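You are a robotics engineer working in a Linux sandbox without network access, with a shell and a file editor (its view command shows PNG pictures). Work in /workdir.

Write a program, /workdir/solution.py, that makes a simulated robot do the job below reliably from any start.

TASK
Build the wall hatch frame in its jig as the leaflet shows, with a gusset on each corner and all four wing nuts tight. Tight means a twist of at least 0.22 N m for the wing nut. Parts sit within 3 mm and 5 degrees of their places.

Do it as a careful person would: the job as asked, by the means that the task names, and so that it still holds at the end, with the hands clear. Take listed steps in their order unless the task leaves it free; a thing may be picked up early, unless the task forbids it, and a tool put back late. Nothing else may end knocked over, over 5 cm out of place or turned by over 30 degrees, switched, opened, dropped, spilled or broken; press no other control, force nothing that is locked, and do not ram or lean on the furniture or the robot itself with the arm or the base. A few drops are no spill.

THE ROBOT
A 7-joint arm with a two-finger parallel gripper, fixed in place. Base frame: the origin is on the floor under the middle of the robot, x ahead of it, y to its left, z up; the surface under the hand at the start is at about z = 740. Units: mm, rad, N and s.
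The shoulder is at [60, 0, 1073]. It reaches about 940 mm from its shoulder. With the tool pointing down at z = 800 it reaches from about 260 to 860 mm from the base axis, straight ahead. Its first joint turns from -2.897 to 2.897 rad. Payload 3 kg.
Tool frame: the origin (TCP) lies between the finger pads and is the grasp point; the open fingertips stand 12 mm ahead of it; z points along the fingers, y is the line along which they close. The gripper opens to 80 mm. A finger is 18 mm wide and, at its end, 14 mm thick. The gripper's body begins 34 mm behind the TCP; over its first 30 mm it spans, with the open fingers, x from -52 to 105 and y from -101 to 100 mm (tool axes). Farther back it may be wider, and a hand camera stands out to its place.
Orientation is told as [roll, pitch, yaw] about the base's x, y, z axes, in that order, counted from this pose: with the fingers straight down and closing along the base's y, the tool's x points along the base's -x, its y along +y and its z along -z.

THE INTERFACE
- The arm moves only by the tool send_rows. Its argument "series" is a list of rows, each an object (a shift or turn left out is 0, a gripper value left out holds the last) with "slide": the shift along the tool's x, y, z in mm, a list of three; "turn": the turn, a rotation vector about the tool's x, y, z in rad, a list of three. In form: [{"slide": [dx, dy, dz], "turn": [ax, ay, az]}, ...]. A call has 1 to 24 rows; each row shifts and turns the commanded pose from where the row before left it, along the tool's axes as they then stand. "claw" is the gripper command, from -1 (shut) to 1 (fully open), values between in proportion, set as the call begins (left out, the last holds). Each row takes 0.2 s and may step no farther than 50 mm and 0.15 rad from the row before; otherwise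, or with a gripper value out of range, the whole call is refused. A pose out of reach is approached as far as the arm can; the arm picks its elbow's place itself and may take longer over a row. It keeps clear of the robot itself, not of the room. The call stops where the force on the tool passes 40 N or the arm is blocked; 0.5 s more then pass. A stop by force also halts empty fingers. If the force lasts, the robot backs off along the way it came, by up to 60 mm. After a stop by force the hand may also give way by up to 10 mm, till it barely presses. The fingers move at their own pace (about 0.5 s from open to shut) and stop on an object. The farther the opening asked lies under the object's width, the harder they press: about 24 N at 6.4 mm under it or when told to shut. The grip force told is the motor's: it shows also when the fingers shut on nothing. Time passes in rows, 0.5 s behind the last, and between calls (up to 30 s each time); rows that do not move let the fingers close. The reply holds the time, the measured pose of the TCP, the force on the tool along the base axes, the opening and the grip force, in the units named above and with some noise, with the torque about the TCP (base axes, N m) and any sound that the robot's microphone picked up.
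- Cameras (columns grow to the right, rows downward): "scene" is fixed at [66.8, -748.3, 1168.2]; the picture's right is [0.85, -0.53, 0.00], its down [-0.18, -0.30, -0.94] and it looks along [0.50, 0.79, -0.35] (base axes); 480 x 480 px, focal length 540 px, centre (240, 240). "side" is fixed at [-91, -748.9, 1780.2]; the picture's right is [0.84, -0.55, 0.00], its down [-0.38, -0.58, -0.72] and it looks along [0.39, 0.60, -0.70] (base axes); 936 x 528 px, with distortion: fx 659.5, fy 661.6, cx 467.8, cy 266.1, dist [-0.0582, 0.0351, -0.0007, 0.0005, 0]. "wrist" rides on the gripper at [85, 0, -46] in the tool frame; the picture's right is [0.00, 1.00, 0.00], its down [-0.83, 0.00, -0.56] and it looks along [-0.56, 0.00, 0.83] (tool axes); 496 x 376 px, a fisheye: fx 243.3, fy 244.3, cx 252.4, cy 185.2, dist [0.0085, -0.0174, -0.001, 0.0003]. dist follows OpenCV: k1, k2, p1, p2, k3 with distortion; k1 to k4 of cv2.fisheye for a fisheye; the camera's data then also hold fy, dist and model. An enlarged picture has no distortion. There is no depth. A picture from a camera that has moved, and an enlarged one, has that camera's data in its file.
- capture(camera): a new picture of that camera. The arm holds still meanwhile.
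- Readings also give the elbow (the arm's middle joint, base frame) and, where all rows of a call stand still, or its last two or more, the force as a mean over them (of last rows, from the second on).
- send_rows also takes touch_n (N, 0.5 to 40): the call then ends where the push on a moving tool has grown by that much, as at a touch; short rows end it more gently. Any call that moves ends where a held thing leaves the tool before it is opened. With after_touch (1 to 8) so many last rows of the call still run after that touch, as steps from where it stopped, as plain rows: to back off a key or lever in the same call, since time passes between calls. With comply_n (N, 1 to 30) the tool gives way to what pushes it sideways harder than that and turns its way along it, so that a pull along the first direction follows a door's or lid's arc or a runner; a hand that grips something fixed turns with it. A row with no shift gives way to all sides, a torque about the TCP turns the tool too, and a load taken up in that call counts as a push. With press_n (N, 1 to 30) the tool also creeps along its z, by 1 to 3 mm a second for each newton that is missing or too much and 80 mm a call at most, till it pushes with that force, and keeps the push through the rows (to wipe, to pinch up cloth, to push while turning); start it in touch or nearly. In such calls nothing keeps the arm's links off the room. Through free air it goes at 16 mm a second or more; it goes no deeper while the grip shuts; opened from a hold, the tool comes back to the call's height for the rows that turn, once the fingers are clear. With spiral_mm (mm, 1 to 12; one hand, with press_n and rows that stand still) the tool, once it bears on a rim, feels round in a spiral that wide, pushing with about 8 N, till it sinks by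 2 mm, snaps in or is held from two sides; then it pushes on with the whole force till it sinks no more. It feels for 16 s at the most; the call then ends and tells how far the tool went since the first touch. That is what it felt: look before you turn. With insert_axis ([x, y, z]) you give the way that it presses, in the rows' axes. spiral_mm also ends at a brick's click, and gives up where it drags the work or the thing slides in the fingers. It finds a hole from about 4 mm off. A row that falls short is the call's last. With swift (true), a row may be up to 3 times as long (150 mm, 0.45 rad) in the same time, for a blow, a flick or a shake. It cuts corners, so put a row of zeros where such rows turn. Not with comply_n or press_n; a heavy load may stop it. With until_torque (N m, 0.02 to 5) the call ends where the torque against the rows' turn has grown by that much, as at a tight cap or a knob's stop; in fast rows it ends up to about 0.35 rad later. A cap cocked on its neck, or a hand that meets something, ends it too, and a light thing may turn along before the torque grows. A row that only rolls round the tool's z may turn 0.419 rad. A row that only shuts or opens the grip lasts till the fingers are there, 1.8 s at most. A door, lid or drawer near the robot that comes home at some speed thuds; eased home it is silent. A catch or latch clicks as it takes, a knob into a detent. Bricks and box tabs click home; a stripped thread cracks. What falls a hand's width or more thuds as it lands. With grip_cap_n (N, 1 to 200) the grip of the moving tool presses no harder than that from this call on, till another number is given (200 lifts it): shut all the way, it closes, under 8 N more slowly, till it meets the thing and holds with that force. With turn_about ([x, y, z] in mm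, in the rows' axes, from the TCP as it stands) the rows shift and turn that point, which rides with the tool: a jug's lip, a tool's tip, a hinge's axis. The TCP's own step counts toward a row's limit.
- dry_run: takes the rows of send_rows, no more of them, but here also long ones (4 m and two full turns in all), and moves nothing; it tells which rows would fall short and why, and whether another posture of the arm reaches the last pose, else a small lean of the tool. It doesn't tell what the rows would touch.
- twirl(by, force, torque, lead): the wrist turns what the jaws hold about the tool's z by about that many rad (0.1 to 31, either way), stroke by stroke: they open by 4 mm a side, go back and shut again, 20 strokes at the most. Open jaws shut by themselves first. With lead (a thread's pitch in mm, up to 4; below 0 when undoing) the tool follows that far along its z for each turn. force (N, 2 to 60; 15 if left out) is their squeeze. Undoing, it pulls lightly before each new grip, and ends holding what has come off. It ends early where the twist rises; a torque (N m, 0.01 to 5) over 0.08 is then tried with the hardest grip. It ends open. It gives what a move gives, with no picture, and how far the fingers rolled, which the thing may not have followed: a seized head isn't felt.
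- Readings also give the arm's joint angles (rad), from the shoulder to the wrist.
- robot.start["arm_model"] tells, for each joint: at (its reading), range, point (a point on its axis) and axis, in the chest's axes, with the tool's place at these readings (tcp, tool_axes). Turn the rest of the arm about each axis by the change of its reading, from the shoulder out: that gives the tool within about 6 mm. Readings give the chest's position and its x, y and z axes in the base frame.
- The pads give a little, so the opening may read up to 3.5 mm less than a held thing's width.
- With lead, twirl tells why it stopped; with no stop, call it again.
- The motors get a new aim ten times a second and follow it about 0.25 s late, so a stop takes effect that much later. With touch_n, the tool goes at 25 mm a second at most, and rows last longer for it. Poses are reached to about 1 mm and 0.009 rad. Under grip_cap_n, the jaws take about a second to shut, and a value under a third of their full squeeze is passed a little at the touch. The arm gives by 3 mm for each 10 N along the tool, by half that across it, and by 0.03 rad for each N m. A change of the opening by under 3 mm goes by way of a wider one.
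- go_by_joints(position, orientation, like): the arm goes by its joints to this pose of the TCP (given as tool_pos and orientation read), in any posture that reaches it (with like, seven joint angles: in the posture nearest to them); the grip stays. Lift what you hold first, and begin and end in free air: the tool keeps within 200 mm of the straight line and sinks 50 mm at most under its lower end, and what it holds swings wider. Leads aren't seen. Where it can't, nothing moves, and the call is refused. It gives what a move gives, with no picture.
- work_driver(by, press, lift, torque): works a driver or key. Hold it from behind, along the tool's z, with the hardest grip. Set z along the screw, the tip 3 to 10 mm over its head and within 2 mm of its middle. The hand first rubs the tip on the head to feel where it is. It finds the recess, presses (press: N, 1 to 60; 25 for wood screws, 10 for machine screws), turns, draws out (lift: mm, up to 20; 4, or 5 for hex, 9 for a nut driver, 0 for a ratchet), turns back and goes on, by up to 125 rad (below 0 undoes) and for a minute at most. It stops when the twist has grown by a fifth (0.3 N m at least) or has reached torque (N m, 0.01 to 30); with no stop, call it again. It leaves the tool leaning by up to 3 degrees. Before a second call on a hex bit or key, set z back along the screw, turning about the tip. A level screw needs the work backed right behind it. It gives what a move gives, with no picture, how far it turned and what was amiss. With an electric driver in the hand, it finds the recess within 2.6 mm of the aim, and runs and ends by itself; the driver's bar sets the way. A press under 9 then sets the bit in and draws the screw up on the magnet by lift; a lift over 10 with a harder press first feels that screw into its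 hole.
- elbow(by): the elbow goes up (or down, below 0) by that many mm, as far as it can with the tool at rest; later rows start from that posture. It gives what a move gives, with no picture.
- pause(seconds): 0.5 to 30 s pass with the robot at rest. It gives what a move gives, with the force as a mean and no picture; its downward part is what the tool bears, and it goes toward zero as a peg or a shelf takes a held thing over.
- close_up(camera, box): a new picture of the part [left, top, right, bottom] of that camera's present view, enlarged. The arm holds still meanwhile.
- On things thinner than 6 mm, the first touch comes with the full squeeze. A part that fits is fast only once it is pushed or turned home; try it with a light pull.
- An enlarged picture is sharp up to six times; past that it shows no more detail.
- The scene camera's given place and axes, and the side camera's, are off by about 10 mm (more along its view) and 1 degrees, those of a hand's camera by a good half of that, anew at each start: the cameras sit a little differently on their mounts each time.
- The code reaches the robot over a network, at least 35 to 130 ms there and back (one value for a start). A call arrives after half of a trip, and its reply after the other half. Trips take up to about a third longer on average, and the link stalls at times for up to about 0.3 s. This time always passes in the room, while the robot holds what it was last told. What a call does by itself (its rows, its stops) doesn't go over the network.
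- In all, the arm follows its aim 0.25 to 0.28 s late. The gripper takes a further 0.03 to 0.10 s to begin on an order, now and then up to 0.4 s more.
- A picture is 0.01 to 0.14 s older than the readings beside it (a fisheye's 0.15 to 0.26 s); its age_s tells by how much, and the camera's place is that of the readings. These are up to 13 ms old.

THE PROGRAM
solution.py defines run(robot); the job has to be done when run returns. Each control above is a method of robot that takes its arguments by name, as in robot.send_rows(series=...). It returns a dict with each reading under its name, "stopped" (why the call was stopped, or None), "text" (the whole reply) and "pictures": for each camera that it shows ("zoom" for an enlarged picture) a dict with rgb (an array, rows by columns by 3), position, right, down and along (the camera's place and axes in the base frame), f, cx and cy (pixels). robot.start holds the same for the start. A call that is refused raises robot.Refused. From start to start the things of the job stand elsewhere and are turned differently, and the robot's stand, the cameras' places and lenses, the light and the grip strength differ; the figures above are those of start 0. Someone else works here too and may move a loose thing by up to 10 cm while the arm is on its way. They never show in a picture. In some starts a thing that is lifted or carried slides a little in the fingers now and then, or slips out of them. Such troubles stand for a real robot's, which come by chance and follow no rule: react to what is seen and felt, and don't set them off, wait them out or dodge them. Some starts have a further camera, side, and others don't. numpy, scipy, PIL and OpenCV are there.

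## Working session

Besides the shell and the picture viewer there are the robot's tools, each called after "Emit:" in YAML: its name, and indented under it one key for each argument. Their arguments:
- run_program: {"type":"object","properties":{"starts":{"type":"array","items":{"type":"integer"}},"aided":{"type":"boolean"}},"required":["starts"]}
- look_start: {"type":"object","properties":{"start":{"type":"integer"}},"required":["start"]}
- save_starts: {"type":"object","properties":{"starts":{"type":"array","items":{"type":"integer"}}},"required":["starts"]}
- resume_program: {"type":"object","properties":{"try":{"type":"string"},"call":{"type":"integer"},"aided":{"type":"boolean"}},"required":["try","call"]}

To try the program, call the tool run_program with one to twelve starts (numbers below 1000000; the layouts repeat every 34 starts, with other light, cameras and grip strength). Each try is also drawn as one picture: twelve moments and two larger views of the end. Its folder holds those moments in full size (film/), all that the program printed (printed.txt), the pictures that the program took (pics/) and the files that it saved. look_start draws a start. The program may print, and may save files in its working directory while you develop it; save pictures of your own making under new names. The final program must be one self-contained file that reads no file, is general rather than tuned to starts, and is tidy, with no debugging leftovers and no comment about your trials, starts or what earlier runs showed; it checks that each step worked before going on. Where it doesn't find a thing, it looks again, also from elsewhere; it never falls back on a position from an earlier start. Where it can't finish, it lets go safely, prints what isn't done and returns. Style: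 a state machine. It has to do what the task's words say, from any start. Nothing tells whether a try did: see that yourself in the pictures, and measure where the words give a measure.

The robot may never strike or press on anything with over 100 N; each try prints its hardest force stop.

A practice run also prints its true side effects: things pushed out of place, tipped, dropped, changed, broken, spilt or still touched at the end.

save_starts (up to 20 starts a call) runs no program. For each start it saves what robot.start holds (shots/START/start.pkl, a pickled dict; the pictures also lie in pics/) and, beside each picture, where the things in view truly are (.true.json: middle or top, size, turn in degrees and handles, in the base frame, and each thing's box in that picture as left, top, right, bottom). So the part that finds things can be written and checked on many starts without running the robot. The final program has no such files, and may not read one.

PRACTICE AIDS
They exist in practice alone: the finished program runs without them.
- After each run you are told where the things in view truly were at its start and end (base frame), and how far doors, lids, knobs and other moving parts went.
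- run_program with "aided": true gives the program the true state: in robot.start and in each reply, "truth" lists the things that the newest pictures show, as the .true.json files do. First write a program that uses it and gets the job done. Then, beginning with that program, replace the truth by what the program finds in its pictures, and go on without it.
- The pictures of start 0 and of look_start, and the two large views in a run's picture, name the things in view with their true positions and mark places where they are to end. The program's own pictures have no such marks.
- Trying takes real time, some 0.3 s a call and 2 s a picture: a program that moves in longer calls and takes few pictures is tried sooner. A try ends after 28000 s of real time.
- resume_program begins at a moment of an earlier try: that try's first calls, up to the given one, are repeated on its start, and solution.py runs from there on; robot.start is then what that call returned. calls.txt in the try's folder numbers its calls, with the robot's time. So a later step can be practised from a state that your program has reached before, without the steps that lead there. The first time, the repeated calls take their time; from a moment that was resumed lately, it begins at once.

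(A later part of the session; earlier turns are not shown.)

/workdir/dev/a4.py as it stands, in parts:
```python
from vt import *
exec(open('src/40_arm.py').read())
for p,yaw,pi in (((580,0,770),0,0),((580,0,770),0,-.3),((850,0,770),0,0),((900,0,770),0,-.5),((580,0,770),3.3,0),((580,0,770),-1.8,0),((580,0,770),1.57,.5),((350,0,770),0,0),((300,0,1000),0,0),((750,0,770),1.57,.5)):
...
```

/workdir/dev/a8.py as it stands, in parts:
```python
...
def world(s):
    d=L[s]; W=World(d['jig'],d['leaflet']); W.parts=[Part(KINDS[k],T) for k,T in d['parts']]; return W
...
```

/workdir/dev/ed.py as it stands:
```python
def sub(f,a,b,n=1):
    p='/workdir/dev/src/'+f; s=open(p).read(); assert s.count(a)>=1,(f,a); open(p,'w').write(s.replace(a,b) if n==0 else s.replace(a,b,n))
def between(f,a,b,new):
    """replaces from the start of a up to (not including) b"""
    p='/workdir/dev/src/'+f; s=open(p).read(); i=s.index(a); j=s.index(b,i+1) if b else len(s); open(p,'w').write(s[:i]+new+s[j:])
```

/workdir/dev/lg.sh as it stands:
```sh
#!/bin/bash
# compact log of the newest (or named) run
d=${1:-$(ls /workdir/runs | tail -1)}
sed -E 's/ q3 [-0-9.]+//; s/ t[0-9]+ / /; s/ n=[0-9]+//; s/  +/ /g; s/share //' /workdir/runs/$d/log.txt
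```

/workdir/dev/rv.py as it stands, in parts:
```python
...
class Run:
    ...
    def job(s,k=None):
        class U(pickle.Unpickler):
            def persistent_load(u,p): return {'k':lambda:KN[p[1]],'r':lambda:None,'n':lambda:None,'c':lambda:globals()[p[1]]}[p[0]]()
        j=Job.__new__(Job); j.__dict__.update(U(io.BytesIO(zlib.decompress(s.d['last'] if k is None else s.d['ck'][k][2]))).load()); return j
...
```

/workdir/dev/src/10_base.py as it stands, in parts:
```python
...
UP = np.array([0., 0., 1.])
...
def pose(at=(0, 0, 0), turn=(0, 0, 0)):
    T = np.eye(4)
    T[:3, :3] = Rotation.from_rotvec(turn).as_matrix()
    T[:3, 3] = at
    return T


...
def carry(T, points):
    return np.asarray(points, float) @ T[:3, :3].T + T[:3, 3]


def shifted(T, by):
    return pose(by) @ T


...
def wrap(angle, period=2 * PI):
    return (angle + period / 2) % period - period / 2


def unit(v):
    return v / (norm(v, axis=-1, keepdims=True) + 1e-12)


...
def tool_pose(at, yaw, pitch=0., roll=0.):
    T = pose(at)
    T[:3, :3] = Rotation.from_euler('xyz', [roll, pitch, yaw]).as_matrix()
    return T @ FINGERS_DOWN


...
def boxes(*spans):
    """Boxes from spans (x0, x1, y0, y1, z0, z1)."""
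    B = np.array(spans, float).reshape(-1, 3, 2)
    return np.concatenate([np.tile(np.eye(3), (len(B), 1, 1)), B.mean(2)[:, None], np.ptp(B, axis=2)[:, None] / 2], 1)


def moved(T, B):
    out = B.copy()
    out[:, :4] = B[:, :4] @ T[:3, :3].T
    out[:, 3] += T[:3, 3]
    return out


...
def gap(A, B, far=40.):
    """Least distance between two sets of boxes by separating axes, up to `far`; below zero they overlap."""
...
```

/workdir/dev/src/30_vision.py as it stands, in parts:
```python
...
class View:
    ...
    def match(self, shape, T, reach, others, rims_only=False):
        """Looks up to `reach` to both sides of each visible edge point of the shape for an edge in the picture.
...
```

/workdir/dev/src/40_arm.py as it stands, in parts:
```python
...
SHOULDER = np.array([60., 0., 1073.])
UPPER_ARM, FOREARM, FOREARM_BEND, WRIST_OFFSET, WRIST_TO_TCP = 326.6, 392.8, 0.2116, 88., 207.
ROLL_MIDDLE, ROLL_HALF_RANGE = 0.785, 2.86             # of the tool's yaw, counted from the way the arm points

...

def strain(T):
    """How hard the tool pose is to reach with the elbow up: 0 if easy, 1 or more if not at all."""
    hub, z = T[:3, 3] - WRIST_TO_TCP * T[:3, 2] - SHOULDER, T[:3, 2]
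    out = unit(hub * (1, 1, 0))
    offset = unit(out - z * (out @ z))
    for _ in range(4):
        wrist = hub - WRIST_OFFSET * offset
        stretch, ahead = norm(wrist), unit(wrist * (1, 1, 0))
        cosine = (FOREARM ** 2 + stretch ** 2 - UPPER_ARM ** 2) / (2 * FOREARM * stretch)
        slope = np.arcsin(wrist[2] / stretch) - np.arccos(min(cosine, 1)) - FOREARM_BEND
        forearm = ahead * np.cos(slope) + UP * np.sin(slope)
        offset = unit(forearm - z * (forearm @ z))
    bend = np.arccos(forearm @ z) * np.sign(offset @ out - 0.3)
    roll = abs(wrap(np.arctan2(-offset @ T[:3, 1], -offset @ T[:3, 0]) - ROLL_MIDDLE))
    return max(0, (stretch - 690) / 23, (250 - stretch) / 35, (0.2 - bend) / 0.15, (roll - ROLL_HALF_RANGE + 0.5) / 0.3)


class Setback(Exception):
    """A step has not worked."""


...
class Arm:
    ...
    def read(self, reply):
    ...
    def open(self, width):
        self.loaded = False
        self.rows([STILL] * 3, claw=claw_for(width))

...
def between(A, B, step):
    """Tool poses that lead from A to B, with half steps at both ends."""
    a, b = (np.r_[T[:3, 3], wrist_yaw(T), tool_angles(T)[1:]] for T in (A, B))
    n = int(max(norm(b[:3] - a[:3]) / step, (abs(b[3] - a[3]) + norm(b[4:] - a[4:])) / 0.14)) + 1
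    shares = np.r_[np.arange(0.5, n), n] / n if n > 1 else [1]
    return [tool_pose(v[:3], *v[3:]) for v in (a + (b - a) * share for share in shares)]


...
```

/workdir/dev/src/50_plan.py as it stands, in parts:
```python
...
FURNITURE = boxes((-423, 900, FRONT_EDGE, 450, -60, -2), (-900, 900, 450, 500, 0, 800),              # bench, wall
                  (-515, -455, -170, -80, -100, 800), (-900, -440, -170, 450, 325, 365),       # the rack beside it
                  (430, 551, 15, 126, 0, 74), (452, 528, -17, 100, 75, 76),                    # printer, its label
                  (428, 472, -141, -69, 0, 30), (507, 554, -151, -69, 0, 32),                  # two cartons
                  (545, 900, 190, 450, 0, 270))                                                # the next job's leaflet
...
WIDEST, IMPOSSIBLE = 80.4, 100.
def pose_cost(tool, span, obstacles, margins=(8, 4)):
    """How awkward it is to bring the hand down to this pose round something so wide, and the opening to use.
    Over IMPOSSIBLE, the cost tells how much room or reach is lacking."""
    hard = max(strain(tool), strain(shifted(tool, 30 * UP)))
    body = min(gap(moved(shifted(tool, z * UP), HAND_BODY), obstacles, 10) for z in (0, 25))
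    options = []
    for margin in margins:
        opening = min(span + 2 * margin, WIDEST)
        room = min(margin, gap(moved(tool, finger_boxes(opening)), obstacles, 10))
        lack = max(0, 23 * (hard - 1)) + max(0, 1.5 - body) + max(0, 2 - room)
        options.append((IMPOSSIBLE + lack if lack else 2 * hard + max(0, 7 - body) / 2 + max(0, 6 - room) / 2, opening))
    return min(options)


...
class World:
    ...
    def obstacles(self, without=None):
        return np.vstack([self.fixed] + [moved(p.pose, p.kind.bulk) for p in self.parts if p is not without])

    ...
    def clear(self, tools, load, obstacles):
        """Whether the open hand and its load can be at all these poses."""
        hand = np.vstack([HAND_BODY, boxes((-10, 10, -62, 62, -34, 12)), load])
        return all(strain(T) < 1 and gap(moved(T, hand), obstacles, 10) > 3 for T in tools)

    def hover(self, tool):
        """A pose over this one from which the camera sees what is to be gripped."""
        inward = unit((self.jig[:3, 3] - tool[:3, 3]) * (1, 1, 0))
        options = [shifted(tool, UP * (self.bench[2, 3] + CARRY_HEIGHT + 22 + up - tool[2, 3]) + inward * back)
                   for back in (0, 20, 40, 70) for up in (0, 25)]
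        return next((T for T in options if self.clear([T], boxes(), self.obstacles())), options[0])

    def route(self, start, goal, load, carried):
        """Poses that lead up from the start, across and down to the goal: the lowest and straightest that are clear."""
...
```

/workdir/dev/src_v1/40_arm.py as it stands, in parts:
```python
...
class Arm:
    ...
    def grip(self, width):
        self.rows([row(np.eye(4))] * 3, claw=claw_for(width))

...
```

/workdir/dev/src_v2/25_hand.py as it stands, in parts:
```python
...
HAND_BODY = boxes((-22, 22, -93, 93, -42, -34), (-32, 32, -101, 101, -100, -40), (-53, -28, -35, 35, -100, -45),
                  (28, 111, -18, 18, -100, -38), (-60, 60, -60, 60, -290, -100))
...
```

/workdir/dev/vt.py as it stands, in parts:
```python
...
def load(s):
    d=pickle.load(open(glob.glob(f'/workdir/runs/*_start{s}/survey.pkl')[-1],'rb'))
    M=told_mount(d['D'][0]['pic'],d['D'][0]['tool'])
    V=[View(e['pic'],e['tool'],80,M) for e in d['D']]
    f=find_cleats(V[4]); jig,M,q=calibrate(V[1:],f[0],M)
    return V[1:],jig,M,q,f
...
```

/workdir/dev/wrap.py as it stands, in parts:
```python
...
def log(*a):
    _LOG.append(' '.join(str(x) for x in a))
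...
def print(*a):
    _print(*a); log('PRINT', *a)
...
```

```bash
cd /workdir/dev; ./lg.sh 025_start7 | awk '/^115: /,/^118: /' | cut -c1-200;  ./lg.sh 025_start8 | awk '/^144: /,/^147: /' | cut -c1-200; ./lg.sh 025_start9 | awk '/^4: /,/^7: /' | cut -c1-200; cat rv.py | head -60
```

```text
115: approach @295 gusset [-355.7 -185.5 -12.0] -> [-115.0 75.0 38.0] fit grip [-12.5 -.2 15.0] w50 [.00 .00 .00 .00 .00] open 66 cost 2.0
 296 claw=0.637 [-344.9 -191.1 88.8] o[.002 -.000 2.477] F[-.1 .2 -.1] M[-.01 -.01 .00] w66.1 
 fit gusset view 297 0.97 moved [-.13 -.27 -.00] [.000 .000 -.006] at [-355.39 -185.35 -12.00] 2.472
116: grasp @297 
 298 touch_n=4 [-346.7 -195.2 15.6] o[.002 .002 2.469] F[-.1 .3 .4] M[.01 .03 -.01] w66.1 
 299 [-345.8 -192.7 16.7] o[.002 .002 2.477] F[-.0 .0 -.2] M[.00 .03 .02] w66.1 
 300 touch_n=4 [-345.4 -192.7 12.3] o[.000 .002 2.477] F[-.5 -.7 .9] M[.01 -.02 -.05] w66.1 row 3: TOUCH 
PRINT grasp: the hand touched something on its way down to the gusset
117: recover @300 
 301 [-345.4 -192.7 12.4] o[.002 .002 2.469] F[.1 -.0 .2] M[.03 .02 -.03] w66.1 
 302 [-345.1 -194.0 61.4] o[.002 .002 2.469] F[.2 -.2 .1] M[.00 .04 -.01] w66.1 
118: search @302 
144: approach @337 gusset [60.2 -154.7 -12.0] -> [-115.0 75.0 38.0] fit grip [-11.0 -.3 16.9] w50 [.00 .00 -.25 .00 .00] open 66 cost 4.9
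 338 claw=0.637 [61.7 -143.8 87.6] o[.000 -.248 1.455] F[-.2 .0 -.2] M[.00 -.03 -.01] w65.8 
 fit gusset view 339 0.92 moved [.28 -.44 .00] [-.000 .000 .001] at [59.77 -154.94 -12.00] -1.683
145: grasp @339 
 340 touch_n=4 [61.9 -144.1 17.5] o[-.004 -.249 1.463] F[.0 .2 -.2] M[-.01 -.01 .01] w65.8 
 341 touch_n=4 [59.5 -144.0 5.4] o[.003 -.255 1.461] F[.0 -.1 .1] M[.00 -.01 -.01] w65.8 
 342 claw=-1 [60.2 -144.5 5.7] o[.004 -.257 1.459] F[-.1 .2 -.1] M[.02 -.01 -.01] w0.0 
 343 claw=0.637 [60.2 -144.5 5.7] o[.003 -.257 1.460] F[.0 -.0 .2] M[.01 -.02 .01] w65.1 
PRINT grasp: the fingers did not get the gusset as meant
146: recover @343 
 344 [60.2 -144.5 5.7] o[.003 -.257 1.460] F[-.1 .1 .3] M[.00 .00 .01] w65.1 
 345 [59.6 -144.2 55.1] o[.003 -.257 1.460] F[-.3 -.0 -.1] M[.03 -.01 -.02] w65.1 
147: search @345 
4: grasp @30 
 31 touch_n=4 [-212.9 24.4 59.6] o[-.002 -.007 1.568] F[.3 -.2 .1] M[.00 -.01 .00] w26.4 
 32 [-211.8 25.3 60.8] o[.002 .002 1.568] F[.3 .1 .0] M[.03 .00 -.01] w26.4 
 33 touch_n=4 [-211.7 24.4 18.3] o[.002 .002 1.568] F[-.1 .3 .0] M[-.02 -.01 -.01] w26.4 
 34 claw=-1 [-211.7 24.4 18.2] o[.002 .002 1.568] F[.3 -.3 -.0] M[.04 .00 .00] w18.7 
 hand 0.83 moved [-.24 -.00 -.00] [-.000 .001 -.000] view 35
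5: bring @35 
 36 [-176.1 37.1 96.6] o[-.000 .002 1.833] F[.7 .2 .4] M[.00 .04 -.04] w0.2 row 8: the held thing left the tool 
PRINT bring: the part has slipped out of the fingers
6: recover @36 
 37 [-177.4 36.6 96.2] o[.001 .002 1.833] F[.1 .2 -.1] M[.00 -.02 .00] w0.2 
 38 [-176.5 36.7 146.9] o[.001 .002 1.833] F[-.1 .1 .3] M[.00 .05 .00] w0.2 
7: search @38 
"""rv.py RUN n n ... : the views of these calls with the fits drawn"""
import pickle,glob,time,json,sys,io,zlib
exec(''.join(open(f).read() for f in sorted(glob.glob('/workdir/dev/src/*.py'))))
from PIL import Image
np.set_printoptions(suppress=True,linewidth=200,precision=3)
KN={k.name:k for k in (*KINDS,LEAFLET)}
class Run:
    def __init__(s,name):
        s.dir=f'/workdir/runs/{name}'; s.d=pickle.load(open(s.dir+'/dev.pkl','rb'))
        pics=sorted(glob.glob(s.dir+'/pics/*_zoom.png'),key=lambda f:int(f.split('/')[-1].split('_')[0]))[-len(s.d['views']):]
        s.views={v['n']:(v,p) for v,p in zip(s.d['views'],pics)}
    def view(s,n,mount=None):
        v,p=s.views[n]; V=View(dict(rgb=np.array(Image.open(p).convert('RGB')),f=v['f'],cx=v['c'][0],cy=v['c'][1]),v['tool'],v['width'],v['mount'] if mount is None else mount); V.n=n; return V
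    def job(s,k=None):
        class U(pickle.Unpickler):
            def persistent_load(u,p): return {'k':lambda:KN[p[1]],'r':lambda:None,'n':lambda:None,'c':lambda:globals()[p[1]]}[p[0]]()
        j=Job.__new__(Job); j.__dict__.update(U(io.BytesIO(zlib.decompress(s.d['last'] if k is None else s.d['ck'][k][2]))).load()); return j
    def job_at(s,n): return s.job(max(i for i,c in enumerate(s.d['ck']) if c[0]<n))
def draw(v,items,scale=1,gain=1.3,dim=True):
    im=cv2.resize(np.clip((v.image-12)[...,::-1]*gain,0,255).astype(np.uint8),None,fx=scale,fy=scale,interpolation=cv2.INTER_CUBIC)
    if dim: m=cv2.resize(v.free,None,fx=scale,fy=scale)==0; im[m]=im[m]*0.75
    for (sh,T),col in zip(items,itertools.cycle([(0,255,0),(255,0,255),(255,255,0)])):
        P=carry(T,sh.outline(carry(inv(T),v.eye))[0])
        for u in (v.pixels(P)+.5)*scale-.5:
            if abs(u).max()<5000: cv2.circle(im,tuple(np.round(u*8).astype(int)),8,col,-1,cv2.LINE_AA,3)
    cv2.putText(im,str(getattr(v,'n','')),(4,14),0,.5,(0,255,255),1)
    return im
def sheet(ims,cols=3,out='/workdir/dev/m.png'):
    ims=ims+[np.zeros_like(ims[0])]*(-len(ims)%min(cols,len(ims))); cols=min(cols,len(ims))
    cv2.imwrite(out,np.vstack([np.hstack(ims[i:i+cols]) for i in range(0,len(ims),cols)]))
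if __name__=='__main__':
    R=Run(sys.argv[1]); ns=[int(a) for a in sys.argv[2:]]
    sheet([draw(R.view(n),[(KN[k].shape,T) for m,k,T in R.d['fits'] if m==n and k in KN][-3:]) for n in ns],3 if len(ns)!=4 else 2)
```

```bash
cd /workdir/dev; python3 - <<'E'
import pickle,glob,numpy as np
for d in sorted(glob.glob('/workdir/runs/025*')):
    L=open(d+'/log.txt').read().split('\n')
    import re
    out=[]; st=''
    for l in L:
        m=re.match(r'(\d+): (\w+)',l)
        if m:
            st=m[2]
            if st in('start_thread','tighten'): out.append([st[0]])
            continue
        m=re.match(r'  (\d+) (.*?) t\d+ \[(.*?)\] o\[(.*?)\] F\[(.*?)\] M\[(.*?)\] w(\S+)',l)
        if m and st=='start_thread' and 'claw' not in m[2]: out[-1].append(f"{m[3].split()[2]}/{m[5].split()[2]}")
        if m and st=='tighten' and float(m[7])<30: out[-1].append(f"{float(m[6].split()[2]):.2f}")
    print(d[-6:],' | '.join(' '.join(o[:1]+o[1:][-4:]) + (f' n{len(o)-1}' if o[0]=='t' else '') for o in out).replace('0.','.'))
E
```

```text
start1 s 7.1/1.0 69.6/2.7 7.7/-1.7 7.2/-1.6 | t .24 .28 .37 .52 n19 | s 69.6/.0 68.9/2.5 71.4/-1.4 69.3/.0 | t .20 .26 .37 .41 n18 | s 7.3/.7 69.8/3.0 7.6/-2.6 7.1/-1.7 | t .22 .27 .28 .41 n18 | s 7.4/1.0 69.8/3.1 7.8/-2.5 7.8/-2.8 | t .23 .25 .35 .42 n19 | t .00 -.06 .10 .54 n4 | t .00 -.01 .33 .65 n4 | t .05 -.07 .09 .50 n4 | t .04 .01 .28 .69 n4
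start2 s 7.3/.3 69.7/3.2 7.9/-1.8 7.6/-1.2 | t .32 .34 .39 .44 n20 | s 7.5/-.5 7.0/3.0 71.4/-1.4 7.4/-1.9 | t .19 .37 .28 .41 n19 | s 72.6/.0 71.0/3.6 71.8/-2.6 71.3/-2.2 | t .26 .22 .34 .45 n18 | s 71.0/-2.9 7.2/3.5 71.4/-3.2 7.7/-2.1 | t .23 .25 .32 .46 n25 | t -.05 -.02 .37 .64 n4 | t -.02 .44 n2 | t -.09 .08 .38 .65 n5 | t -.02 .23 .53 n3
start3 s 7.1/.3 69.6/2.9 7.8/-2.0 7.3/-1.5 | t .23 .37 .38 .47 n19 | s 7.2/.0 69.8/2.7 7.2/-2.7 7.2/-2.6 | t .26 .27 .32 .41 n18 | s 71.3/.2 69.7/3.2 69.8/-3.4 69.8/-3.4 | t .24 .31 .35 .46 n19 | s 71.2/-1.1 7.0/2.7 72.4/-2.8 7.2/-.2 | t .25 .30 .34 .47 n18 | t -.01 .10 .30 .58 n4 | t .02 -.04 .12 .56 n4 | t .01 .08 .34 .54 n4 | t .02 -.10 .03 .51 n4
start5 s 69.8/.6 69.4/2.6 7.0/-1.7 7.1/-1.9 | t .25 .34 .36 .47 n20 | s 67.4/.7 68.0/3.2 7.2/.2 7.2/-.0 | s 61.1/2.9 61.1/2.6 64.0/-.2 61.2/1.4 | t .01 .01 -.03 .02 n20 | s 7.8/.5 7.3/2.7 7.9/-2.0 71.1/-2.1 | t .32 .22 .39 .45 n20 | s 69.1/.1 68.4/3.1 69.5/-2.0 68.6/-1.1 | t .25 .26 .31 .43 n19
start6 s 7.2/-.4 69.7/2.5 71.3/-1.7 7.0/-1.3 | t .19 .30 .37 .42 n19 | s 7.2/-.1 69.6/2.9 71.6/-2.4 69.8/-.1 | t .26 .33 .36 .47 n20 | s 7.0/-.3 7.0/3.0 72.3/-1.8 69.8/.7 | t .25 .33 .36 .41 n19 | s 7.0/-.7 69.6/3.2 69.9/-4.9 7.1/-4.2 | t .17 .30 .37 .48 n19 | t -.02 .02 .31 .69 n4 | t .00 .13 .49 n3 | t -.02 .10 .44 n3 | t -.06 .03 .38 .66 n5
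start7 s 7.0/.8 69.5/3.5 69.7/-2.4 69.7/-2.2 | t .32 .35 .37 .47 n19 | s 71.7/-.3 7.5/2.2 71.6/-1.3 71.1/-.6 | t .01 .15 .30 .43 n26 | s 69.6/1.1 68.9/2.6 7.6/-2.0 69.3/-1.4 | t .36 .38 .39 .54 n20 | s 69.9/.6 69.5/2.2 69.9/-4.0 69.8/-2.2 | t .29 .34 .31 .45 n19 | t -.02 -.04 .07 .42 n4 | t -.01 -.04 .03 .46 n4 | t -.01 .09 .54 n3 | t -.07 .00 .18 .59 n4
start8 s 7.3/.4 69.5/2.7 69.8/-3.4 7.1/-3.3 | t .27 .34 .38 .63 n20 | s 7.7/.5 7.2/3.0 71.6/-2.0 7.3/-1.5 | t .25 .28 .36 .48 n20 | s 71.2/-.4 71.2/3.3 73.3/-.2 75.0/-.1 | s 7.3/3.2 69.6/2.7 7.1/-.2 7.1/-1.0 | t .25 .31 .39 .51 n26 | s 71.3/1.0 7.0/2.8 7.9/-3.1 7.4/-2.7 | t .23 .30 .36 .44 n25 | t .00 -.09 .08 .49 n4 | t -.07 .07 .52 n3 | t -.05 .10 .67 n3 | t -.13 .01 .24 .67 n4
start9 s 7.7/.5 7.1/3.0 72.6/-1.9 7.6/-1.4 | t .26 .31 .38 .51 n20 | s 69.8/1.4 69.5/2.4 71.2/-1.6 69.8/-1.2 | t .23 .27 .34 .41 n19 | s 7.1/1.1 69.7/2.1 71.7/-2.8 7.5/-1.7 | t .21 .29 .30 .43 n18 | s 69.8/.5 69.3/3.9 71.6/-3.4 69.8/-1.9 | t .25 .21 .31 .44 n19 | t -.12 .01 .41 n3 | t -.05 -.11 .06 .47 n4 | t .00 -.08 .11 .43 n4 | t -.14 .26 .45 n3
```

```bash
cd /workdir/dev; python3 - <<'E'
from rv import *
import re
R=Run('025_start6'); j=R.job(36)
st=pickle.load(open(glob.glob('/workdir/shots/6/start.pkl')[0],'rb'))
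am=st['arm_model']; print({k:(v if k!='joints' else v[0]) for k,v in am.items()} if isinstance(am,dict) else am)
for n,name,kw,r in R.d['calls']:
    if 'tool_pos' in r and (any('leant' in k for k in r) or n in (123,280,284)):
        T=tool_pose(r['tool_pos'],*r['orientation'][::-1]); L=inv(j.world.bench)
        print(n,carry(L,T[:3,3]).round(),'elbow',carry(L,r['elbow']).round(),np.round(r['joint angles'],2),[k for k in r if 'leant' in k])
print(carry(L,SHOULDER))
E
ls /workdir/runs/025_start6/film
```

```text
{'at': [0.13648, -0.46234, 0.00419, 2.68659, 0.00227, 0.91752, 0.13875], 'range': [[-2.86234, 2.86234], [-1.72788, 1.72788], [-2.86234, 2.86234], [0.10472, 3.03687], [-2.86234, 2.86234], [-0.57596, 3.12414], [-3.64774, 2.07694]], 'point': [[60.0, 0.0, 0.0], [60.0, 0.0, 0.0], [-79.7, -19.2, 282.8], [-6.5, -8.8, 319.6], [345.1, 40.5, 151.7], [345.1, 40.5, 151.7], [432.2, 52.7, 44.7]], 'axis': [[0.0, 0.0, 1.0], [-0.136, 0.9907, 0.0], [-0.4419, -0.0607, 0.895], [-0.1397, 0.9902, -0.0019], [0.7864, 0.1098, -0.6079], [-0.1383, 0.9904, -0.0001], [-0.0001, -0.0001, -1.0]], 'slides': [False, False, False, False, False, False, False], 'tcp': [432.2, 52.7, -55.3], 'tool_axes': [[-1.0, 0.0, 0.0001], [0.0, 1.0, -0.0001], [-0.0001, -0.0001, -1.0]]}
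123 [-340.  -13.   97.] elbow [-199. -335.  561.] [ 0.74  0.55 -0.26  1.93  0.28  0.9   0.23] []
124 [-368.  -14.   96.] elbow [-203. -334.  555.] [ 0.77  0.57 -0.28  1.9   0.43  0.89  0.61] ['the forearm leant on something, up to 22 N']
126 [-368.  -15.  102.] elbow [-202. -338.  560.] [ 0.77  0.56 -0.28  1.91  0.42  0.9   0.61] ['the forearm leant on something, up to 18 N']
127 [ -91. -102.  309.] elbow [ -52. -448.  653.] [ 0.53 -0.04 -0.44  2.13 -0.01  1.57  0.02] ['the forearm leant on something, up to 6 N']
143 [-375.  -15.  100.] elbow [-196. -334.  559.] [ 0.74  0.56 -0.23  1.91  0.45  0.87  0.72] ['the forearm leant on something, up to 27 N']
145 [-376.  -15.   97.] elbow [-201. -333.  558.] [ 0.74  0.56 -0.23  1.91  0.45  0.87  0.72] ['the forearm leant on something, up to 36 N']
146 [-376.  -14.   97.] elbow [-201. -333.  558.] [ 0.74  0.56 -0.23  1.91  0.45  0.87  0.72] ['the forearm leant on something, up to 19 N']
147 [-374.  -14.  117.] elbow [-193. -338.  567.] [ 0.74  0.52 -0.24  1.92  0.43  0.89  0.74] ['the forearm leant on something, up to 28 N']
164 [-371.  -13.  103.] elbow [-199. -300.  527.] [ 0.64  0.68 -0.2   1.67  0.46  1.25  0.43] ['the forearm leant on something, up to 66 N']
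165 [-371.  -13.  103.] elbow [-199. -300.  527.] [ 0.64  0.68 -0.2   1.67  0.45  1.26  0.43] ['the forearm leant on something, up to 5 N']
166 [-370.  -12.  108.] elbow [-195. -298.  531.] [ 0.64  0.67 -0.2   1.67  0.45  1.26  0.44] ['the forearm leant on something, up to 10 N']
183 [-372.   -9.  105.] elbow [-195. -296.  526.] [ 0.61  0.68 -0.17  1.65  0.43  1.26  0.45] ['the forearm leant on something, up to 50 N']
184 [-371.   -9.  105.] elbow [-195. -296.  526.] [ 0.61  0.68 -0.17  1.65  0.43  1.26  0.45] ['the forearm leant on something, up to 16 N']
202 [-375.   -8.   95.] elbow [-191. -292.  520.] [ 0.58  0.7  -0.13  1.64  0.41  1.24  0.46] ['the forearm leant on something, up to 56 N']
203 [-375.   -8.   95.] elbow [-191. -292.  520.] [ 0.58  0.7  -0.13  1.64  0.41  1.24  0.46] ['the forearm leant on something, up to 11 N']
204 [-374.   -9.  100.] elbow [-194. -292.  525.] [ 0.58  0.69 -0.13  1.65  0.41  1.24  0.47] ['the forearm leant on something, up to 19 N']
205 [-90. -99. 312.] elbow [ -58. -447.  654.] [ 0.39 -0.03 -0.3   2.11 -0.01  1.58  0.  ] ['the forearm leant on something, up to 8 N']
221 [-373.  -16.  103.] elbow [-187. -296.  529.] [ 0.56  0.67 -0.1   1.67  0.38  1.24  0.48] ['the forearm leant on something, up to 17 N']
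222 [-373.  -16.  102.] elbow [-187. -296.  529.] [ 0.56  0.67 -0.1   1.67  0.38  1.23  0.48] ['the forearm leant on something, up to 15 N']
223 [-373.  -17.  105.] elbow [-186. -297.  532.] [ 0.56  0.66 -0.1   1.68  0.38  1.24  0.48] ['the forearm leant on something, up to 21 N']
224 [ -88. -100.  309.] elbow [ -58. -447.  649.] [ 0.35 -0.03 -0.27  2.12 -0.01  1.57  0.  ] ['the forearm leant on something, up to 4 N']
240 [-365.  -13.   98.] elbow [-180. -292.  528.] [ 0.53  0.67 -0.08  1.68  0.37  1.22  0.46] ['the forearm leant on something, up to 30 N']
259 [-379.  -15.  101.] elbow [-179. -291.  528.] [ 0.52  0.67 -0.04  1.67  0.36  1.22  0.49] ['the forearm leant on something, up to 13 N']
261 [-379.  -15.   98.] elbow [-183. -290.  529.] [ 0.52  0.68 -0.04  1.67  0.36  1.21  0.49] ['the forearm leant on something, up to 22 N']
262 [-379.  -15.   98.] elbow [-183. -290.  529.] [ 0.52  0.68 -0.04  1.67  0.36  1.21  0.49] ['the forearm leant on something, up to 11 N']
263 [-378.  -15.  105.] elbow [-177. -293.  528.] [ 0.51  0.67 -0.04  1.67  0.36  1.22  0.49] ['the forearm leant on something, up to 27 N']
280 [-384.   -4.   99.] elbow [-178. -317.  553.] [ 0.56  0.57 -0.04  1.86  0.31  0.86  0.81] []
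284 [-382.   -4.   32.] elbow [-194. -292.  520.] [ 0.55  0.71 -0.02  1.83  0.33  0.76  0.78] []
[ -54.674 -520.021  333.   ]
00_0s.png
01_37s.png
02_96s.png
03_143s.png
04_204s.png
05_339s.png
06_555s.png
07_822s.png
08_1127s.png
09_1318s.png
10_1541s.png
11_1766s.png
```

```bash
cd /workdir/dev; cat > fk.py <<'E'
from rv import *
def fk(am,q):
    """link frames (4x4, mapping the model's start configuration to q), chest axes + chest position"""
    T=pose((0,0,1073)); out=[]
    for p,a,q0,qq in zip(am['point'],am['axis'],am['at'],q):
        T=T@pose(p,np.array(a)*(qq-q0))@pose(-np.array(p)); out.append(T)
    return out
def pts(am,q):
    F=fk(am,q); return [carry(f,p) for f,p in zip(F,am['point'])]+[carry(F[-1],am['tcp'])], [f[:3,:3]@a for f,a in zip(F,am['axis'])]
if __name__=='__main__':
    R=Run('025_start6'); j=R.job(36); am=pickle.load(open('/workdir/shots/6/start.pkl','rb'))['arm_model']; L=inv(j.world.bench)
    for n,name,kw,r in R.d['calls']:
        if n in (123,124,143,145,164,183,202,221,240,259,280,284):
            P,A=pts(am,r['joint angles']); print(n,'elbow',carry(L,P[3]).round(),'wrist',carry(L,P[4]).round(),'ax5',(L[:3,:3]@A[4]).round(2),'ax6',(L[:3,:3]@A[5]).round(2),'j7',carry(L,P[6]).round(),'tcp',carry(L,P[7]).round())
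E
python3 fk.py; python3 - <<'E'
from PIL import Image
a=Image.open('/workdir/runs/025_start6/film/05_339s.png'); b=Image.open('/workdir/runs/025_start6/film/04_204s.png'); print(a.size)
W=Image.new('RGB',(a.width*2,a.height)); W.paste(b,(0,0)); W.paste(a,(a.width,0)); W.save('/workdir/dev/m.png')
E
grep -E "^(124|143|145|164|183) " /workdir/runs/025_start6/calls.txt
```

```text
123 elbow [-196. -335.  562.] wrist [-319.  -52.  318.] ax5 [-0.22  0.6  -0.77] ax6 [-0.95 -0.3   0.04] j7 [-343.    8.  195.] tcp [-341.  -13.   98.]
124 elbow [-204. -335.  556.] wrist [-331.  -52.  315.] ax5 [-0.23  0.6  -0.76] ax6 [-0.97 -0.21  0.13] j7 [-360.    8.  194.] tcp [-368.  -14.   96.]
143 elbow [-199. -334.  559.] wrist [-332.  -55.  317.] ax5 [-0.25  0.59 -0.77] ax6 [-0.97 -0.19  0.16] j7 [-364.    6.  197.] tcp [-376.  -15.  100.]
145 elbow [-200. -332.  558.] wrist [-332.  -55.  313.] ax5 [-0.24  0.59 -0.77] ax6 [-0.97 -0.19  0.16] j7 [-364.    6.  193.] tcp [-377.  -15.   97.]
164 elbow [-198. -301.  528.] wrist [-329.    7.  323.] ax5 [-0.26  0.68 -0.69] ax6 [-0.97 -0.16  0.2 ] j7 [-361.   33.  191.] tcp [-371.  -14.  103.]
183 elbow [-194. -297.  527.] wrist [-329.   12.  326.] ax5 [-0.27  0.68 -0.68] ax6 [-0.96 -0.18  0.2 ] j7 [-362.   38.  194.] tcp [-372.   -8.  106.]
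202 elbow [-192. -291.  521.] wrist [-331.   13.  315.] ax5 [-0.28  0.66 -0.69] ax6 [-0.96 -0.19  0.21] j7 [-365.   39.  183.] tcp [-375.   -7.   95.]
221 elbow [-187. -295.  530.] wrist [-330.    6.  322.] ax5 [-0.3   0.66 -0.69] ax6 [-0.96 -0.21  0.21] j7 [-364.   31.  191.] tcp [-373.  -15.  103.]
240 elbow [-180. -291.  529.] wrist [-320.    9.  317.] ax5 [-0.29  0.65 -0.7 ] ax6 [-0.96 -0.2   0.21] j7 [-354.   35.  186.] tcp [-364.  -12.   98.]
259 elbow [-181. -291.  528.] wrist [-331.    6.  319.] ax5 [-0.32  0.64 -0.7 ] ax6 [-0.95 -0.22  0.23] j7 [-368.   31.  188.] tcp [-379.  -16.  100.]
280 elbow [-179. -314.  554.] wrist [-332.  -42.  315.] ax5 [-0.31  0.57 -0.76] ax6 [-0.94 -0.28  0.18] j7 [-372.   17.  197.] tcp [-384.   -4.  100.]
284 elbow [-193. -290.  519.] wrist [-334.  -42.  249.] ax5 [-0.28  0.49 -0.82] ax6 [-0.95 -0.25  0.17] j7 [-371.   18.  129.] tcp [-382.   -4.   32.]
(640, 400)
124 230.4 s send_rows
143 284.2 s send_rows
145 285.3 s send_rows
164 338.9 s send_rows
183 392.7 s send_rows
```

View /workdir/dev/m.png

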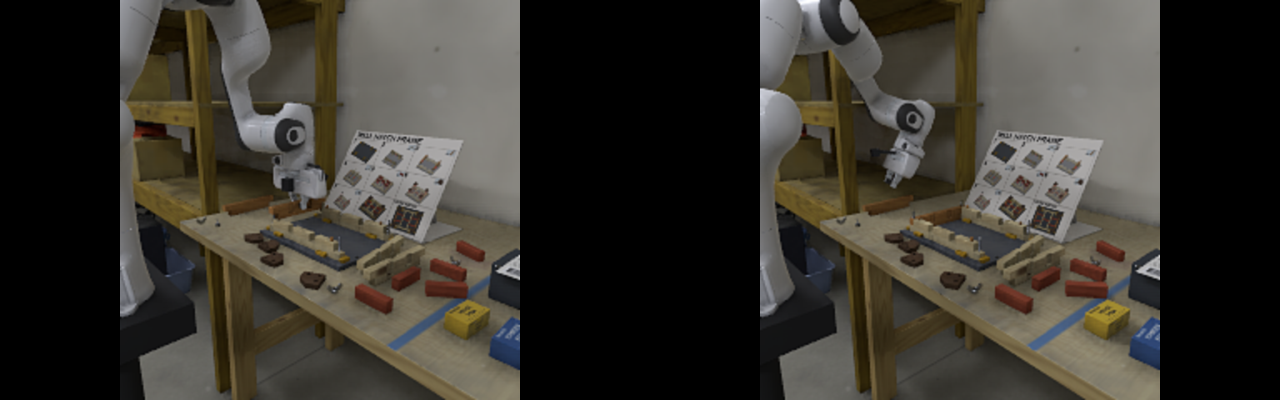

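```bash
cd /workdir/dev; python3 - <<'E'
from ed import *
between('40_arm.py','def strain(T):','class Setback','''def posture(T):
    """The wrist's place, the forearm's direction and the way from the wrist to the last joint, with the elbow up."""
    hub, z = T[:3, 3] - WRIST_TO_TCP * T[:3, 2] - SHOULDER, T[:3, 2]
    out = unit(hub * (1, 1, 0))
    offset = unit(out - z * (out @ z))
    for _ in range(4):
        wrist = hub - WRIST_OFFSET * offset
        stretch, ahead = norm(wrist), unit(wrist * (1, 1, 0))
        cosine = (FOREARM ** 2 + stretch ** 2 - UPPER_ARM ** 2) / (2 * FOREARM * stretch)
        slope = np.arcsin(wrist[2] / stretch) - np.arccos(min(cosine, 1)) - FOREARM_BEND
        forearm = ahead * np.cos(slope) + UP * np.sin(slope)
        offset = unit(forearm - z * (forearm @ z))
    return SHOULDER + wrist, forearm, offset


def strain(T):
    """How hard the tool pose is to reach: 0 if easy, 1 or more if not at all."""
    wrist, forearm, offset = posture(T)
    stretch, out = norm(wrist - SHOULDER), unit((wrist + WRIST_OFFSET * offset - SHOULDER) * (1, 1, 0))
    bend = np.arccos(forearm @ T[:3, 2]) * np.sign(offset @ out - 0.3)
    roll = abs(wrap(np.arctan2(-offset @ T[:3, 1], -offset @ T[:3, 0]) - ROLL_MIDDLE))
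    return max(0, (stretch - 690) / 23, (250 - stretch) / 35, (0.2 - bend) / 0.15, (roll - ROLL_HALF_RANGE + 0.5) / 0.3)


def arm_boxes(T):
    """The hand's body and the forearm, which bulges to the left, at this tool pose."""
    wrist, forearm, offset = posture(T)
    left, link = np.cross(offset, T[:3, 2]), pose(wrist)
    link[:3, :3] = np.c_[np.cross(left, forearm), left, forearm]
    return np.vstack([moved(T, HAND_BODY), moved(link, FOREARM_BODY)])


''')
sub('40_arm.py','''ROLL_MIDDLE, ROLL_HALF''','''FOREARM_BODY = boxes((-50, 50, -55, 130, -50, 50), (-45, 45, -55, 115, -230, -50))       # from the wrist, z along the arm
ROLL_MIDDLE, ROLL_HALF''')
E
cat > d1.py <<'E'
from fk import *
am=pickle.load(open('/workdir/shots/6/start.pkl','rb'))['arm_model']
rows=[]
for d in sorted(glob.glob('/workdir/runs/02[25]_*')):
    R=Run(d.split('/')[-1]); j=R.job(); L=inv(j.world.bench); rack=moved(j.world.bench,FURNITURE[2:4]); 
    for n,name,kw,r in R.d['calls']:
        if 'tool_pos' not in r: continue
        T=tool_pose(r['tool_pos'],*r['orientation'][::-1])
        if carry(L,T[:3,3])[0]>-200: continue
        P,A=pts(am,r['joint angles']); link=pose(P[4]); link[:3,:3]=np.c_[np.cross(A[5],A[4]),A[5],A[4]]
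        g=gap(moved(link,FOREARM_BODY),rack,80); m=gap(arm_boxes(T)[-2:],rack,80)
        lean=any('leant' in k for k in r)
        if min(g,m)<25: rows.append((d[-10:],n,round(g),round(m),lean,carry(L,T[:3,3]).round(),round(r['joint angles'][2],2)))
seen=set()
for r in rows:
    k=(r[0],r[4],r[2]//8,r[3]//8)
    if k not in seen: seen.add(k); print(*r)
E
python3 d1.py
```

```text
022_start0 580 42 -15 False [-402.  -68.  102.] 0.82
022_start0 582 56 -11 False [-404.  -66.   35.] 0.73
022_start1 103 -7 -17 False [-370.   79.  101.] 0.37
022_start1 105 33 17 False [-368.   82.   54.] 0.36
022_start1 106 31 16 False [-370.   81.   53.] 0.36
022_start2 69 16 13 False [-323.   13.  102.] 0.07
022_start3 105 -12 -10 False [-363.   38.  101.] -0.07
022_start3 108 11 12 False [-363.   39.   53.] -0.06
022_start3 417 34 8 False [-352.  -41.  101.] 0.54
022_start3 419 48 12 False [-352.  -40.   34.] 0.46
022_start3 548 46 20 False [-373.  -97.  102.] 0.63
022_start3 550 61 18 False [-375.  -94.   33.] 0.53
022_start3 551 64 22 False [-374.  -95.   35.] 0.53
022_start4 67 6 13 False [-316.   31.  101.] -0.18
022_start4 69 17 29 False [-317.   31.   54.] -0.19
022_start4 71 23 37 False [-316.   31.   30.] -0.18
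022_start4 98 -36 -29 False [-365.   49.   99.] -0.17
022_start4 101 -6 -5 False [-366.   50.   53.] -0.15
022_start4 103 -1 5 False [-364.   50.   31.] -0.15
022_start6 82 24 21 False [-312.  104.  100.] 0.04
022_start6 108 -9 -15 False [-343.  -15.  100.] 0.2
022_start6 109 -29 -33 False [-382.  -17.  100.] 0.17
022_start6 111 -11 -19 False [-382.  -14.   57.] 0.16
022_start6 114 -4 -12 False [-381.  -17.   32.] 0.16
022_start6 205 16 17 False [-293. -135.  308.] 0.39
022_start7 66 37 7 False [-353.  -31.   99.] 0.64
022_start7 68 51 9 False [-354.  -31.   53.] 0.59
025_start1 115 9 -15 False [-369.   80.  100.] 0.72
025_start1 117 39 15 False [-370.   81.   55.] 0.69
025_start1 118 41 16 False [-370.   80.   53.] 0.69
025_start2 69 19 15 False [-323.   12.   98.] 0.12
025_start3 110 -24 -9 False [-363.   39.  102.] -0.31
025_start3 113 -6 13 False [-363.   39.   53.] -0.28
025_start3 114 2 12 False [-363.   39.   30.] -0.27
025_start3 443 31 8 False [-352.  -42.  100.] 0.43
025_start3 445 40 10 False [-353.  -38.   34.] 0.37
025_start3 547 40 19 False [-375.  -96.  101.] 0.4
025_start3 549 51 21 False [-374.  -96.   33.] 0.34
025_start5 98 48 17 False [-390.   72.   98.] 0.61
025_start5 100 27 3 False [-411.   75.   65.] 0.59
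025_start5 103 8 -2 False [-324.   60.  129.] 0.27
025_start5 109 16 13 False [-331.   71.   89.] 0.15
025_start5 384 37 4 False [-366.  -71.   99.] 0.66
025_start5 386 57 7 False [-362.  -73.   34.] 0.6
025_start5 387 52 4 False [-364.  -72.   35.] 0.61
025_start5 541 79 1 False [-383. -122.  102.] 0.9
025_start5 543 80 4 False [-385. -125.   35.] 0.82
025_start6 92 7 21 False [-311.  108.   98.] -0.37
025_start6 94 15 37 False [-310.  104.   55.] -0.34
025_start6 95 20 45 False [-308.  105.   29.] -0.32
025_start6 123 -21 -13 False [-340.  -13.   97.] -0.26
025_start6 124 -32 -25 True [-368.  -14.   96.] -0.28
025_start6 125 -32 -25 False [-368.  -14.   96.] -0.28
025_start6 147 -29 -24 True [-374.  -14.  117.] -0.24
025_start6 185 -25 -20 False [-370.   -9.  154.] -0.17
025_start6 240 -19 -18 True [-365.  -13.   98.] -0.08
025_start6 241 -20 -18 False [-365.  -13.   98.] -0.08
025_start6 280 -36 -34 False [-384.   -4.   99.] -0.04
025_start6 284 -14 -13 False [-382.   -4.   32.] -0.02
025_start7 70 22 8 False [-352.  -32.   98.] 0.28
025_start7 72 24 7 False [-356.  -29.   54.] 0.25
025_start7 73 29 11 False [-353.  -30.   54.] 0.26
025_start8 83 15 21 False [-312.    9.  100.] -0.2
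025_start8 103 -12 -1 False [-369.   16.  100.] -0.22
025_start8 104 -19 -8 False [-375.   16.   99.] -0.24
025_start8 117 10 12 False [-322.    2.   99.] -0.06
025_start8 121 25 25 False [-322.    3.   31.] -0.05
025_start8 494 -15 -19 False [-366.  -47.  102.] 0.13
025_start8 496 -5 -11 False [-366.  -49.   34.] 0.13
025_start9 99 48 17 False [-324.  159.  100.] 0.75
025_start9 122 35 18 False [-296.  -29.  101.] 0.43
025_start9 123 2 -13 False [-377.  -31.   99.] 0.42
025_start9 125 -7 -20 False [-397.  -32.   58.] 0.41
025_start9 127 10 -6 False [-397.  -32.   32.] 0.4
```

```bash
cd /workdir/dev; cat > d2.py <<'E'
from fk import *
am=pickle.load(open('/workdir/shots/6/start.pkl','rb'))['arm_model']
S=np.array([[0,55,0,50],[0,78,0,50],[0,50,-180,52],[0,0,-220,60]]+[[s*10,y,z,22] for s in(-1,1) for y,z in((80,-140),(85,-110),(90,-80),(95,-50))],float)
rows=[]
for d in sorted(glob.glob('/workdir/runs/0[12][0-9]_*')):
    try: R=Run(d.split('/')[-1]); j=R.job(); L=inv(j.world.bench)
    except Exception as e: continue
    for n,name,kw,r in R.d['calls']:
        if 'tool_pos' not in r: continue
        T=tool_pose(r['tool_pos'],*r['orientation'][::-1])
        if carry(L,T[:3,3])[0]>-200: continue
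        P,A=pts(am,r['joint angles']); link=pose(P[4]); link[:3,:3]=np.c_[np.cross(A[5],A[4]),A[5],A[4]]
        C=carry(L@link,S[:,:3]); i=np.argmin(C[:,0]-S[:,3]); x=C[i,0]-S[i,3]
        lean=[k[-5:] for k in r if 'leant' in k]
        if x<-435 or lean: rows.append((round(x),round(C[i,1]),round(C[i,2]),d[-10:],n,lean,'blocked' in (r['stopped'] or '')))
for r in sorted(rows)[:48]: print(*r)
E
python3 d2.py
```

```text
-462 -61 236 022_start4 104 [] False
-461 -62 236 022_start4 105 [] False
-461 -59 306 022_start4 98 [] False
-461 -59 306 022_start4 99 [] False
-460 -60 260 022_start4 101 [] False
-459 -58 238 022_start4 103 [] False
-459 -58 261 022_start4 102 [] False
-458 -69 326 025_start6 145 [' 36 N'] True
-458 -69 327 025_start6 146 [' 19 N'] False
-458 -62 262 025_start6 284 [] False
-458 -62 262 025_start6 285 [] False
-457 -70 330 025_start6 143 [' 27 N'] False
-457 -68 325 025_start6 124 [' 22 N'] True
-457 -68 325 025_start6 125 [] False
-456 -62 287 025_start6 283 [] False
-456 -11 334 025_start6 261 [' 22 N'] True
-456 -2 331 025_start6 202 [' 56 N'] True
-456 -2 331 025_start6 203 [' 11 N'] False
-455 -69 330 025_start6 126 [' 18 N'] True
-455 -64 288 025_start6 282 [] False
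-455 -64 329 025_start6 280 [] False
-455 -12 337 025_start6 259 [' 13 N'] False
-455 -12 341 025_start6 223 [' 21 N'] True
-455 -12 341 025_start6 263 [' 27 N'] True
-455 -11 334 025_start6 262 [' 11 N'] False
-455 -11 338 025_start6 222 [' 15 N'] False
-455 -10 339 025_start6 221 [' 17 N'] True
-455 -3 335 025_start6 204 [' 19 N'] True
-455 -2 342 025_start6 183 [' 50 N'] True
-454 -69 346 025_start6 147 [' 28 N'] True
-454 -5 338 025_start6 164 [' 66 N'] True
-454 -5 343 025_start6 166 [' 10 N'] True
-454 -4 339 025_start6 165 ['o 5 N'] False
-454 -3 341 025_start6 184 [' 16 N'] False
-449 -4 391 025_start6 185 [] False
-448 -74 236 025_start3 114 [] False
-448 -74 236 025_start3 115 [] False
-446 -74 261 025_start3 113 [] False
-445 -80 285 022_start6 112 [] False
-445 -79 261 022_start6 114 [] False
-445 -79 285 022_start6 113 [] False
-445 -78 262 022_start6 115 [] False
-445 -78 262 022_start6 116 [] False
-445 -77 286 022_start6 111 [] False
-445 -74 308 025_start3 110 [] False
-445 -74 308 025_start3 111 [] False
-445 -7 334 025_start6 241 [] False
-444 -148 206 025_start8 108 [] False
```

```bash
cd /workdir/dev; python3 - <<'E'
from ed import *
between('40_arm.py','def arm_boxes(T):','class Setback','''def forearm_boxes(T):
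    """The forearm at this tool pose.  The arm picks its own elbow, so it may be some 20 mm elsewhere."""
    wrist, forearm, offset = posture(T)
    left, link = np.cross(offset, T[:3, 2]), pose(wrist)
    link[:3, :3] = np.c_[np.cross(left, forearm), left, forearm]
    return moved(link, FOREARM_BODY)


''')
between('40_arm.py','FOREARM_BODY =','ROLL_MIDDLE, ROLL_HALF','''FOREARM_BODY = boxes((-45, 45, -55, 105, -230, 45), (-22, 22, 105, 126, -40, 22))        # it bulges to the left
''')
sub('50_plan.py','(-900, -440, -170, 450, 325, 365), ','(-900, -452, -170, 450, 330, 370), ')
sub('50_plan.py','''    options = []
    for margin''','''    wrist = min(gap(forearm_boxes(shifted(tool, z * UP)), obstacles) for z in (0, 65))
    options = []
    for margin''')
sub('50_plan.py','''        lack = max(0, 23 * (hard - 1)) + max(0, 1.5 - body) + max(0, 2 - room)
        options.append((IMPOSSIBLE + lack if lack else 2 * hard + max(0, 7 - body) / 2 + max(0, 6 - room) / 2, opening))
''','''        lack = max(0, 23 * (hard - 1)) + max(0, 1.5 - body) + max(0, 2 - room) + max(0, 12 - wrist) / 2
        tight = max(0, 7 - body) / 2 + max(0, 6 - room) / 2 + max(0, 26 - wrist) / 2
        options.append((IMPOSSIBLE + lack if lack else 2 * hard + tight, opening))
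''')
sub('50_plan.py','''        return all(strain(T) < 1 and gap(moved(T, hand), obstacles, 10) > 3 for T in tools)''','''        return all(strain(T) < 1 and gap(moved(T, hand), obstacles, 10) > 3 and gap(forearm_boxes(T), obstacles) > 11 for T in tools)''')
E
cat a8.py; python3 -c "
import pickle; d=pickle.load(open('layouts.pkl','rb')); print(type(d),len(d))"
```

```text
from rv import *
L=pickle.load(open('layouts.pkl','rb'))
def desc(g):
    return f'w{g.width:.0f}'+(f'x{g.hold[0,3]:.0f}' if abs(g.hold[0,3])>15 else '')+''.join(f'{c}{v:.2f}'.replace('0.','.') for c,v in zip('LSR',g.manner[2:]) if abs(v)>.02)
def play(W):
    txt=''; at=W.jig@tool_pose((0,0,300),PI/2); ok=True
    for it in range(40):
        if not W.free_slots(): break
        p=next(filter(None,W.plans()),None)
        if p is None:
            kind=W.free_slots()[0].kind; part=W.loose(kind)[0]; l=inv(W.bench)@part.pose; slot=W.free_slots(kind)[0]; ok=False
            txt+=f" XXX{kind.name[:3]}({l[0,3]:.0f},{l[1,3]:.0f},{np.degrees(yaw_of(l)):.0f},r{norm(part.pose[:2,3]-[60,0]):.0f},{len(W.takes(part))})"
            part.pose=W.jig@slot.poses[0]; part.slot=slot; slot.part=part; continue
        part=p.part; l=inv(W.bench)@part.pose; g=inv(W.bench)@p.goal; tool=part.pose@p.grip.tool
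        if p.slot is None: txt+=f' P{part.kind.name[:3]}({l[0,3]:.0f},{l[1,3]:.0f})>({g[0,3]:.0f},{g[1,3]:.0f}){p.cost:.1f}{desc(p.grip)}'
        elif p.cost>6: txt+=f' {part.kind.name[:3]}{p.cost:.1f}{desc(p.grip)}'
        if W.route(at,W.hover(tool),boxes(),None) is None: txt+=' !toH'
        if W.route(tool,shifted(p.goal@p.grip.hold,UP*20),moved(inv(p.grip.hold),part.kind.bulk),part) is None: txt+=' !carry'
        at=shifted(p.goal@p.grip.hold,UP*60); part.pose=p.goal; part.in_reach=True
        if p.slot: part.slot=p.slot; p.slot.part=part
    return ok,txt
def world(s):
    d=L[s]; W=World(d['jig'],d['leaflet']); W.parts=[Part(KINDS[k],T) for k,T in d['parts']]; return W
if __name__=='__main__':
    for s in ([int(a) for a in sys.argv[1:]] or L):
        t=time.time(); print(s,play(world(s))[1],f'[{time.time()-t:.0f}s]',flush=True)
<class 'dict'> 15
```

```bash
cd /workdir/dev; export OMP_NUM_THREADS=1 OPENBLAS_NUM_THREADS=1; python3 - <<'E'
s=open('a8.py').read()
i=s.index("        if W.route(at"); j=s.index("        at=shifted(p.goal")
s=s[:i]+'''        h=W.hover(tool); ob=W.obstacles(part)
        for tag,path in (('to',[at]+W.route(at,h,boxes(),None)+[tool]),('from',[tool]+W.route(tool,shifted(p.goal@p.grip.hold,UP*20),moved(inv(p.grip.hold),part.kind.bulk),part))):
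            Ts=[T for a,b in zip(path,path[1:]) for T in between(a,b,20)]
            f=min(gap(forearm_boxes(T),ob) for T in Ts); hb=min(gap(moved(T,HAND_BODY),ob) for T in Ts); st=max(map(strain,Ts))
            if f<24 or hb<1.5 or st>1: txt+=f' [{tag} {part.kind.name[:3]} f{f:.0f} h{hb:.0f} s{st:.1f}]'
'''+s[j:]
open('a8.py','w').write(s)
E
K=$(python3 -c "
import pickle; print(*pickle.load(open('layouts.pkl','rb')))"); set -- $K; (python3 a8.py ${@:1:8} > o1.txt &  python3 a8.py ${@:9} > o2.txt; wait); cat o1.txt o2.txt | sed -E 's/ P[a-z ]{3}\(-?[0-2]?[0-9]{1,2},[^ ]*//g; s/ (blo|gus|win|inn)[0-9][^ ]*//g; s/ P[a-z ]{3}\([34][^ ]*//g'
```

```text
0  end6.8w19x-57L-.25 Pwin(-404,-67)>(-330,-80)6.3w33L-.49S.05 [from win f22 h17 s0.0] [to win f21 h16 s0.1] [11s]
1  [to blo f40 h4 s1.2] [from blo f40 h4 s1.2] [to gus f40 h36 s1.2] [from gus f40 h36 s1.2] Pwin(-388,-130)>(-330,-140)3.5w33L-.25 [10s]
2  [19s]
3  [from end f39 h22 s1.2] [to inn f40 h20 s1.1] Pwin(-374,-96)>(-330,-110)2.0w33 [13s]
4  end7.1w19x-57L-.25 [22s]
5  Pend(-411,77)>(-330,70)6.2w19L.06R.32 [to blo f40 h-2 s0.9] Pwin(-385,-125)>(-330,-140)2.2w14L-.25 [32s]
6  end7.8w19x55L-.25 [to end f21 h6 s0.0] [from end f20 h6 s0.0] [11s]
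7  [11s]
9  Pend(-396,-35)>(-330,-50)5.0w19x55L-.21R.06 [to gus f40 h17 s1.3] [from gus f40 h20 s1.3] [to win f40 h40 s1.2] [from win f40 h40 s1.1] [16s]
10  end6.1w19x55L-.25 [to inn f40 h-12 s0.9] [4s]
12  [8s]
13  Pwin(-412,27)>(-330,40)5.7w14L.62S-.31 [to win f23 h26 s0.0] [from win f23 h27 s0.0] [14s]
14  [to end f23 h28 s0.0] [from end f20 h28 s0.0] Pwin(-423,-184)>(-330,-170)6.9w14L.50S-.60 [to win f40 h-7 s0.0] [from win f40 h-7 s0.0] [12s]
15  Pwin(-413,81)>(-330,70)4.8w14L.50 [from win f33 h-0 s0.1] [8s]
16  [to end f16 h8 s0.0] [from end f14 h8 s0.0] [to win f40 h13 s1.1] [6s]
```

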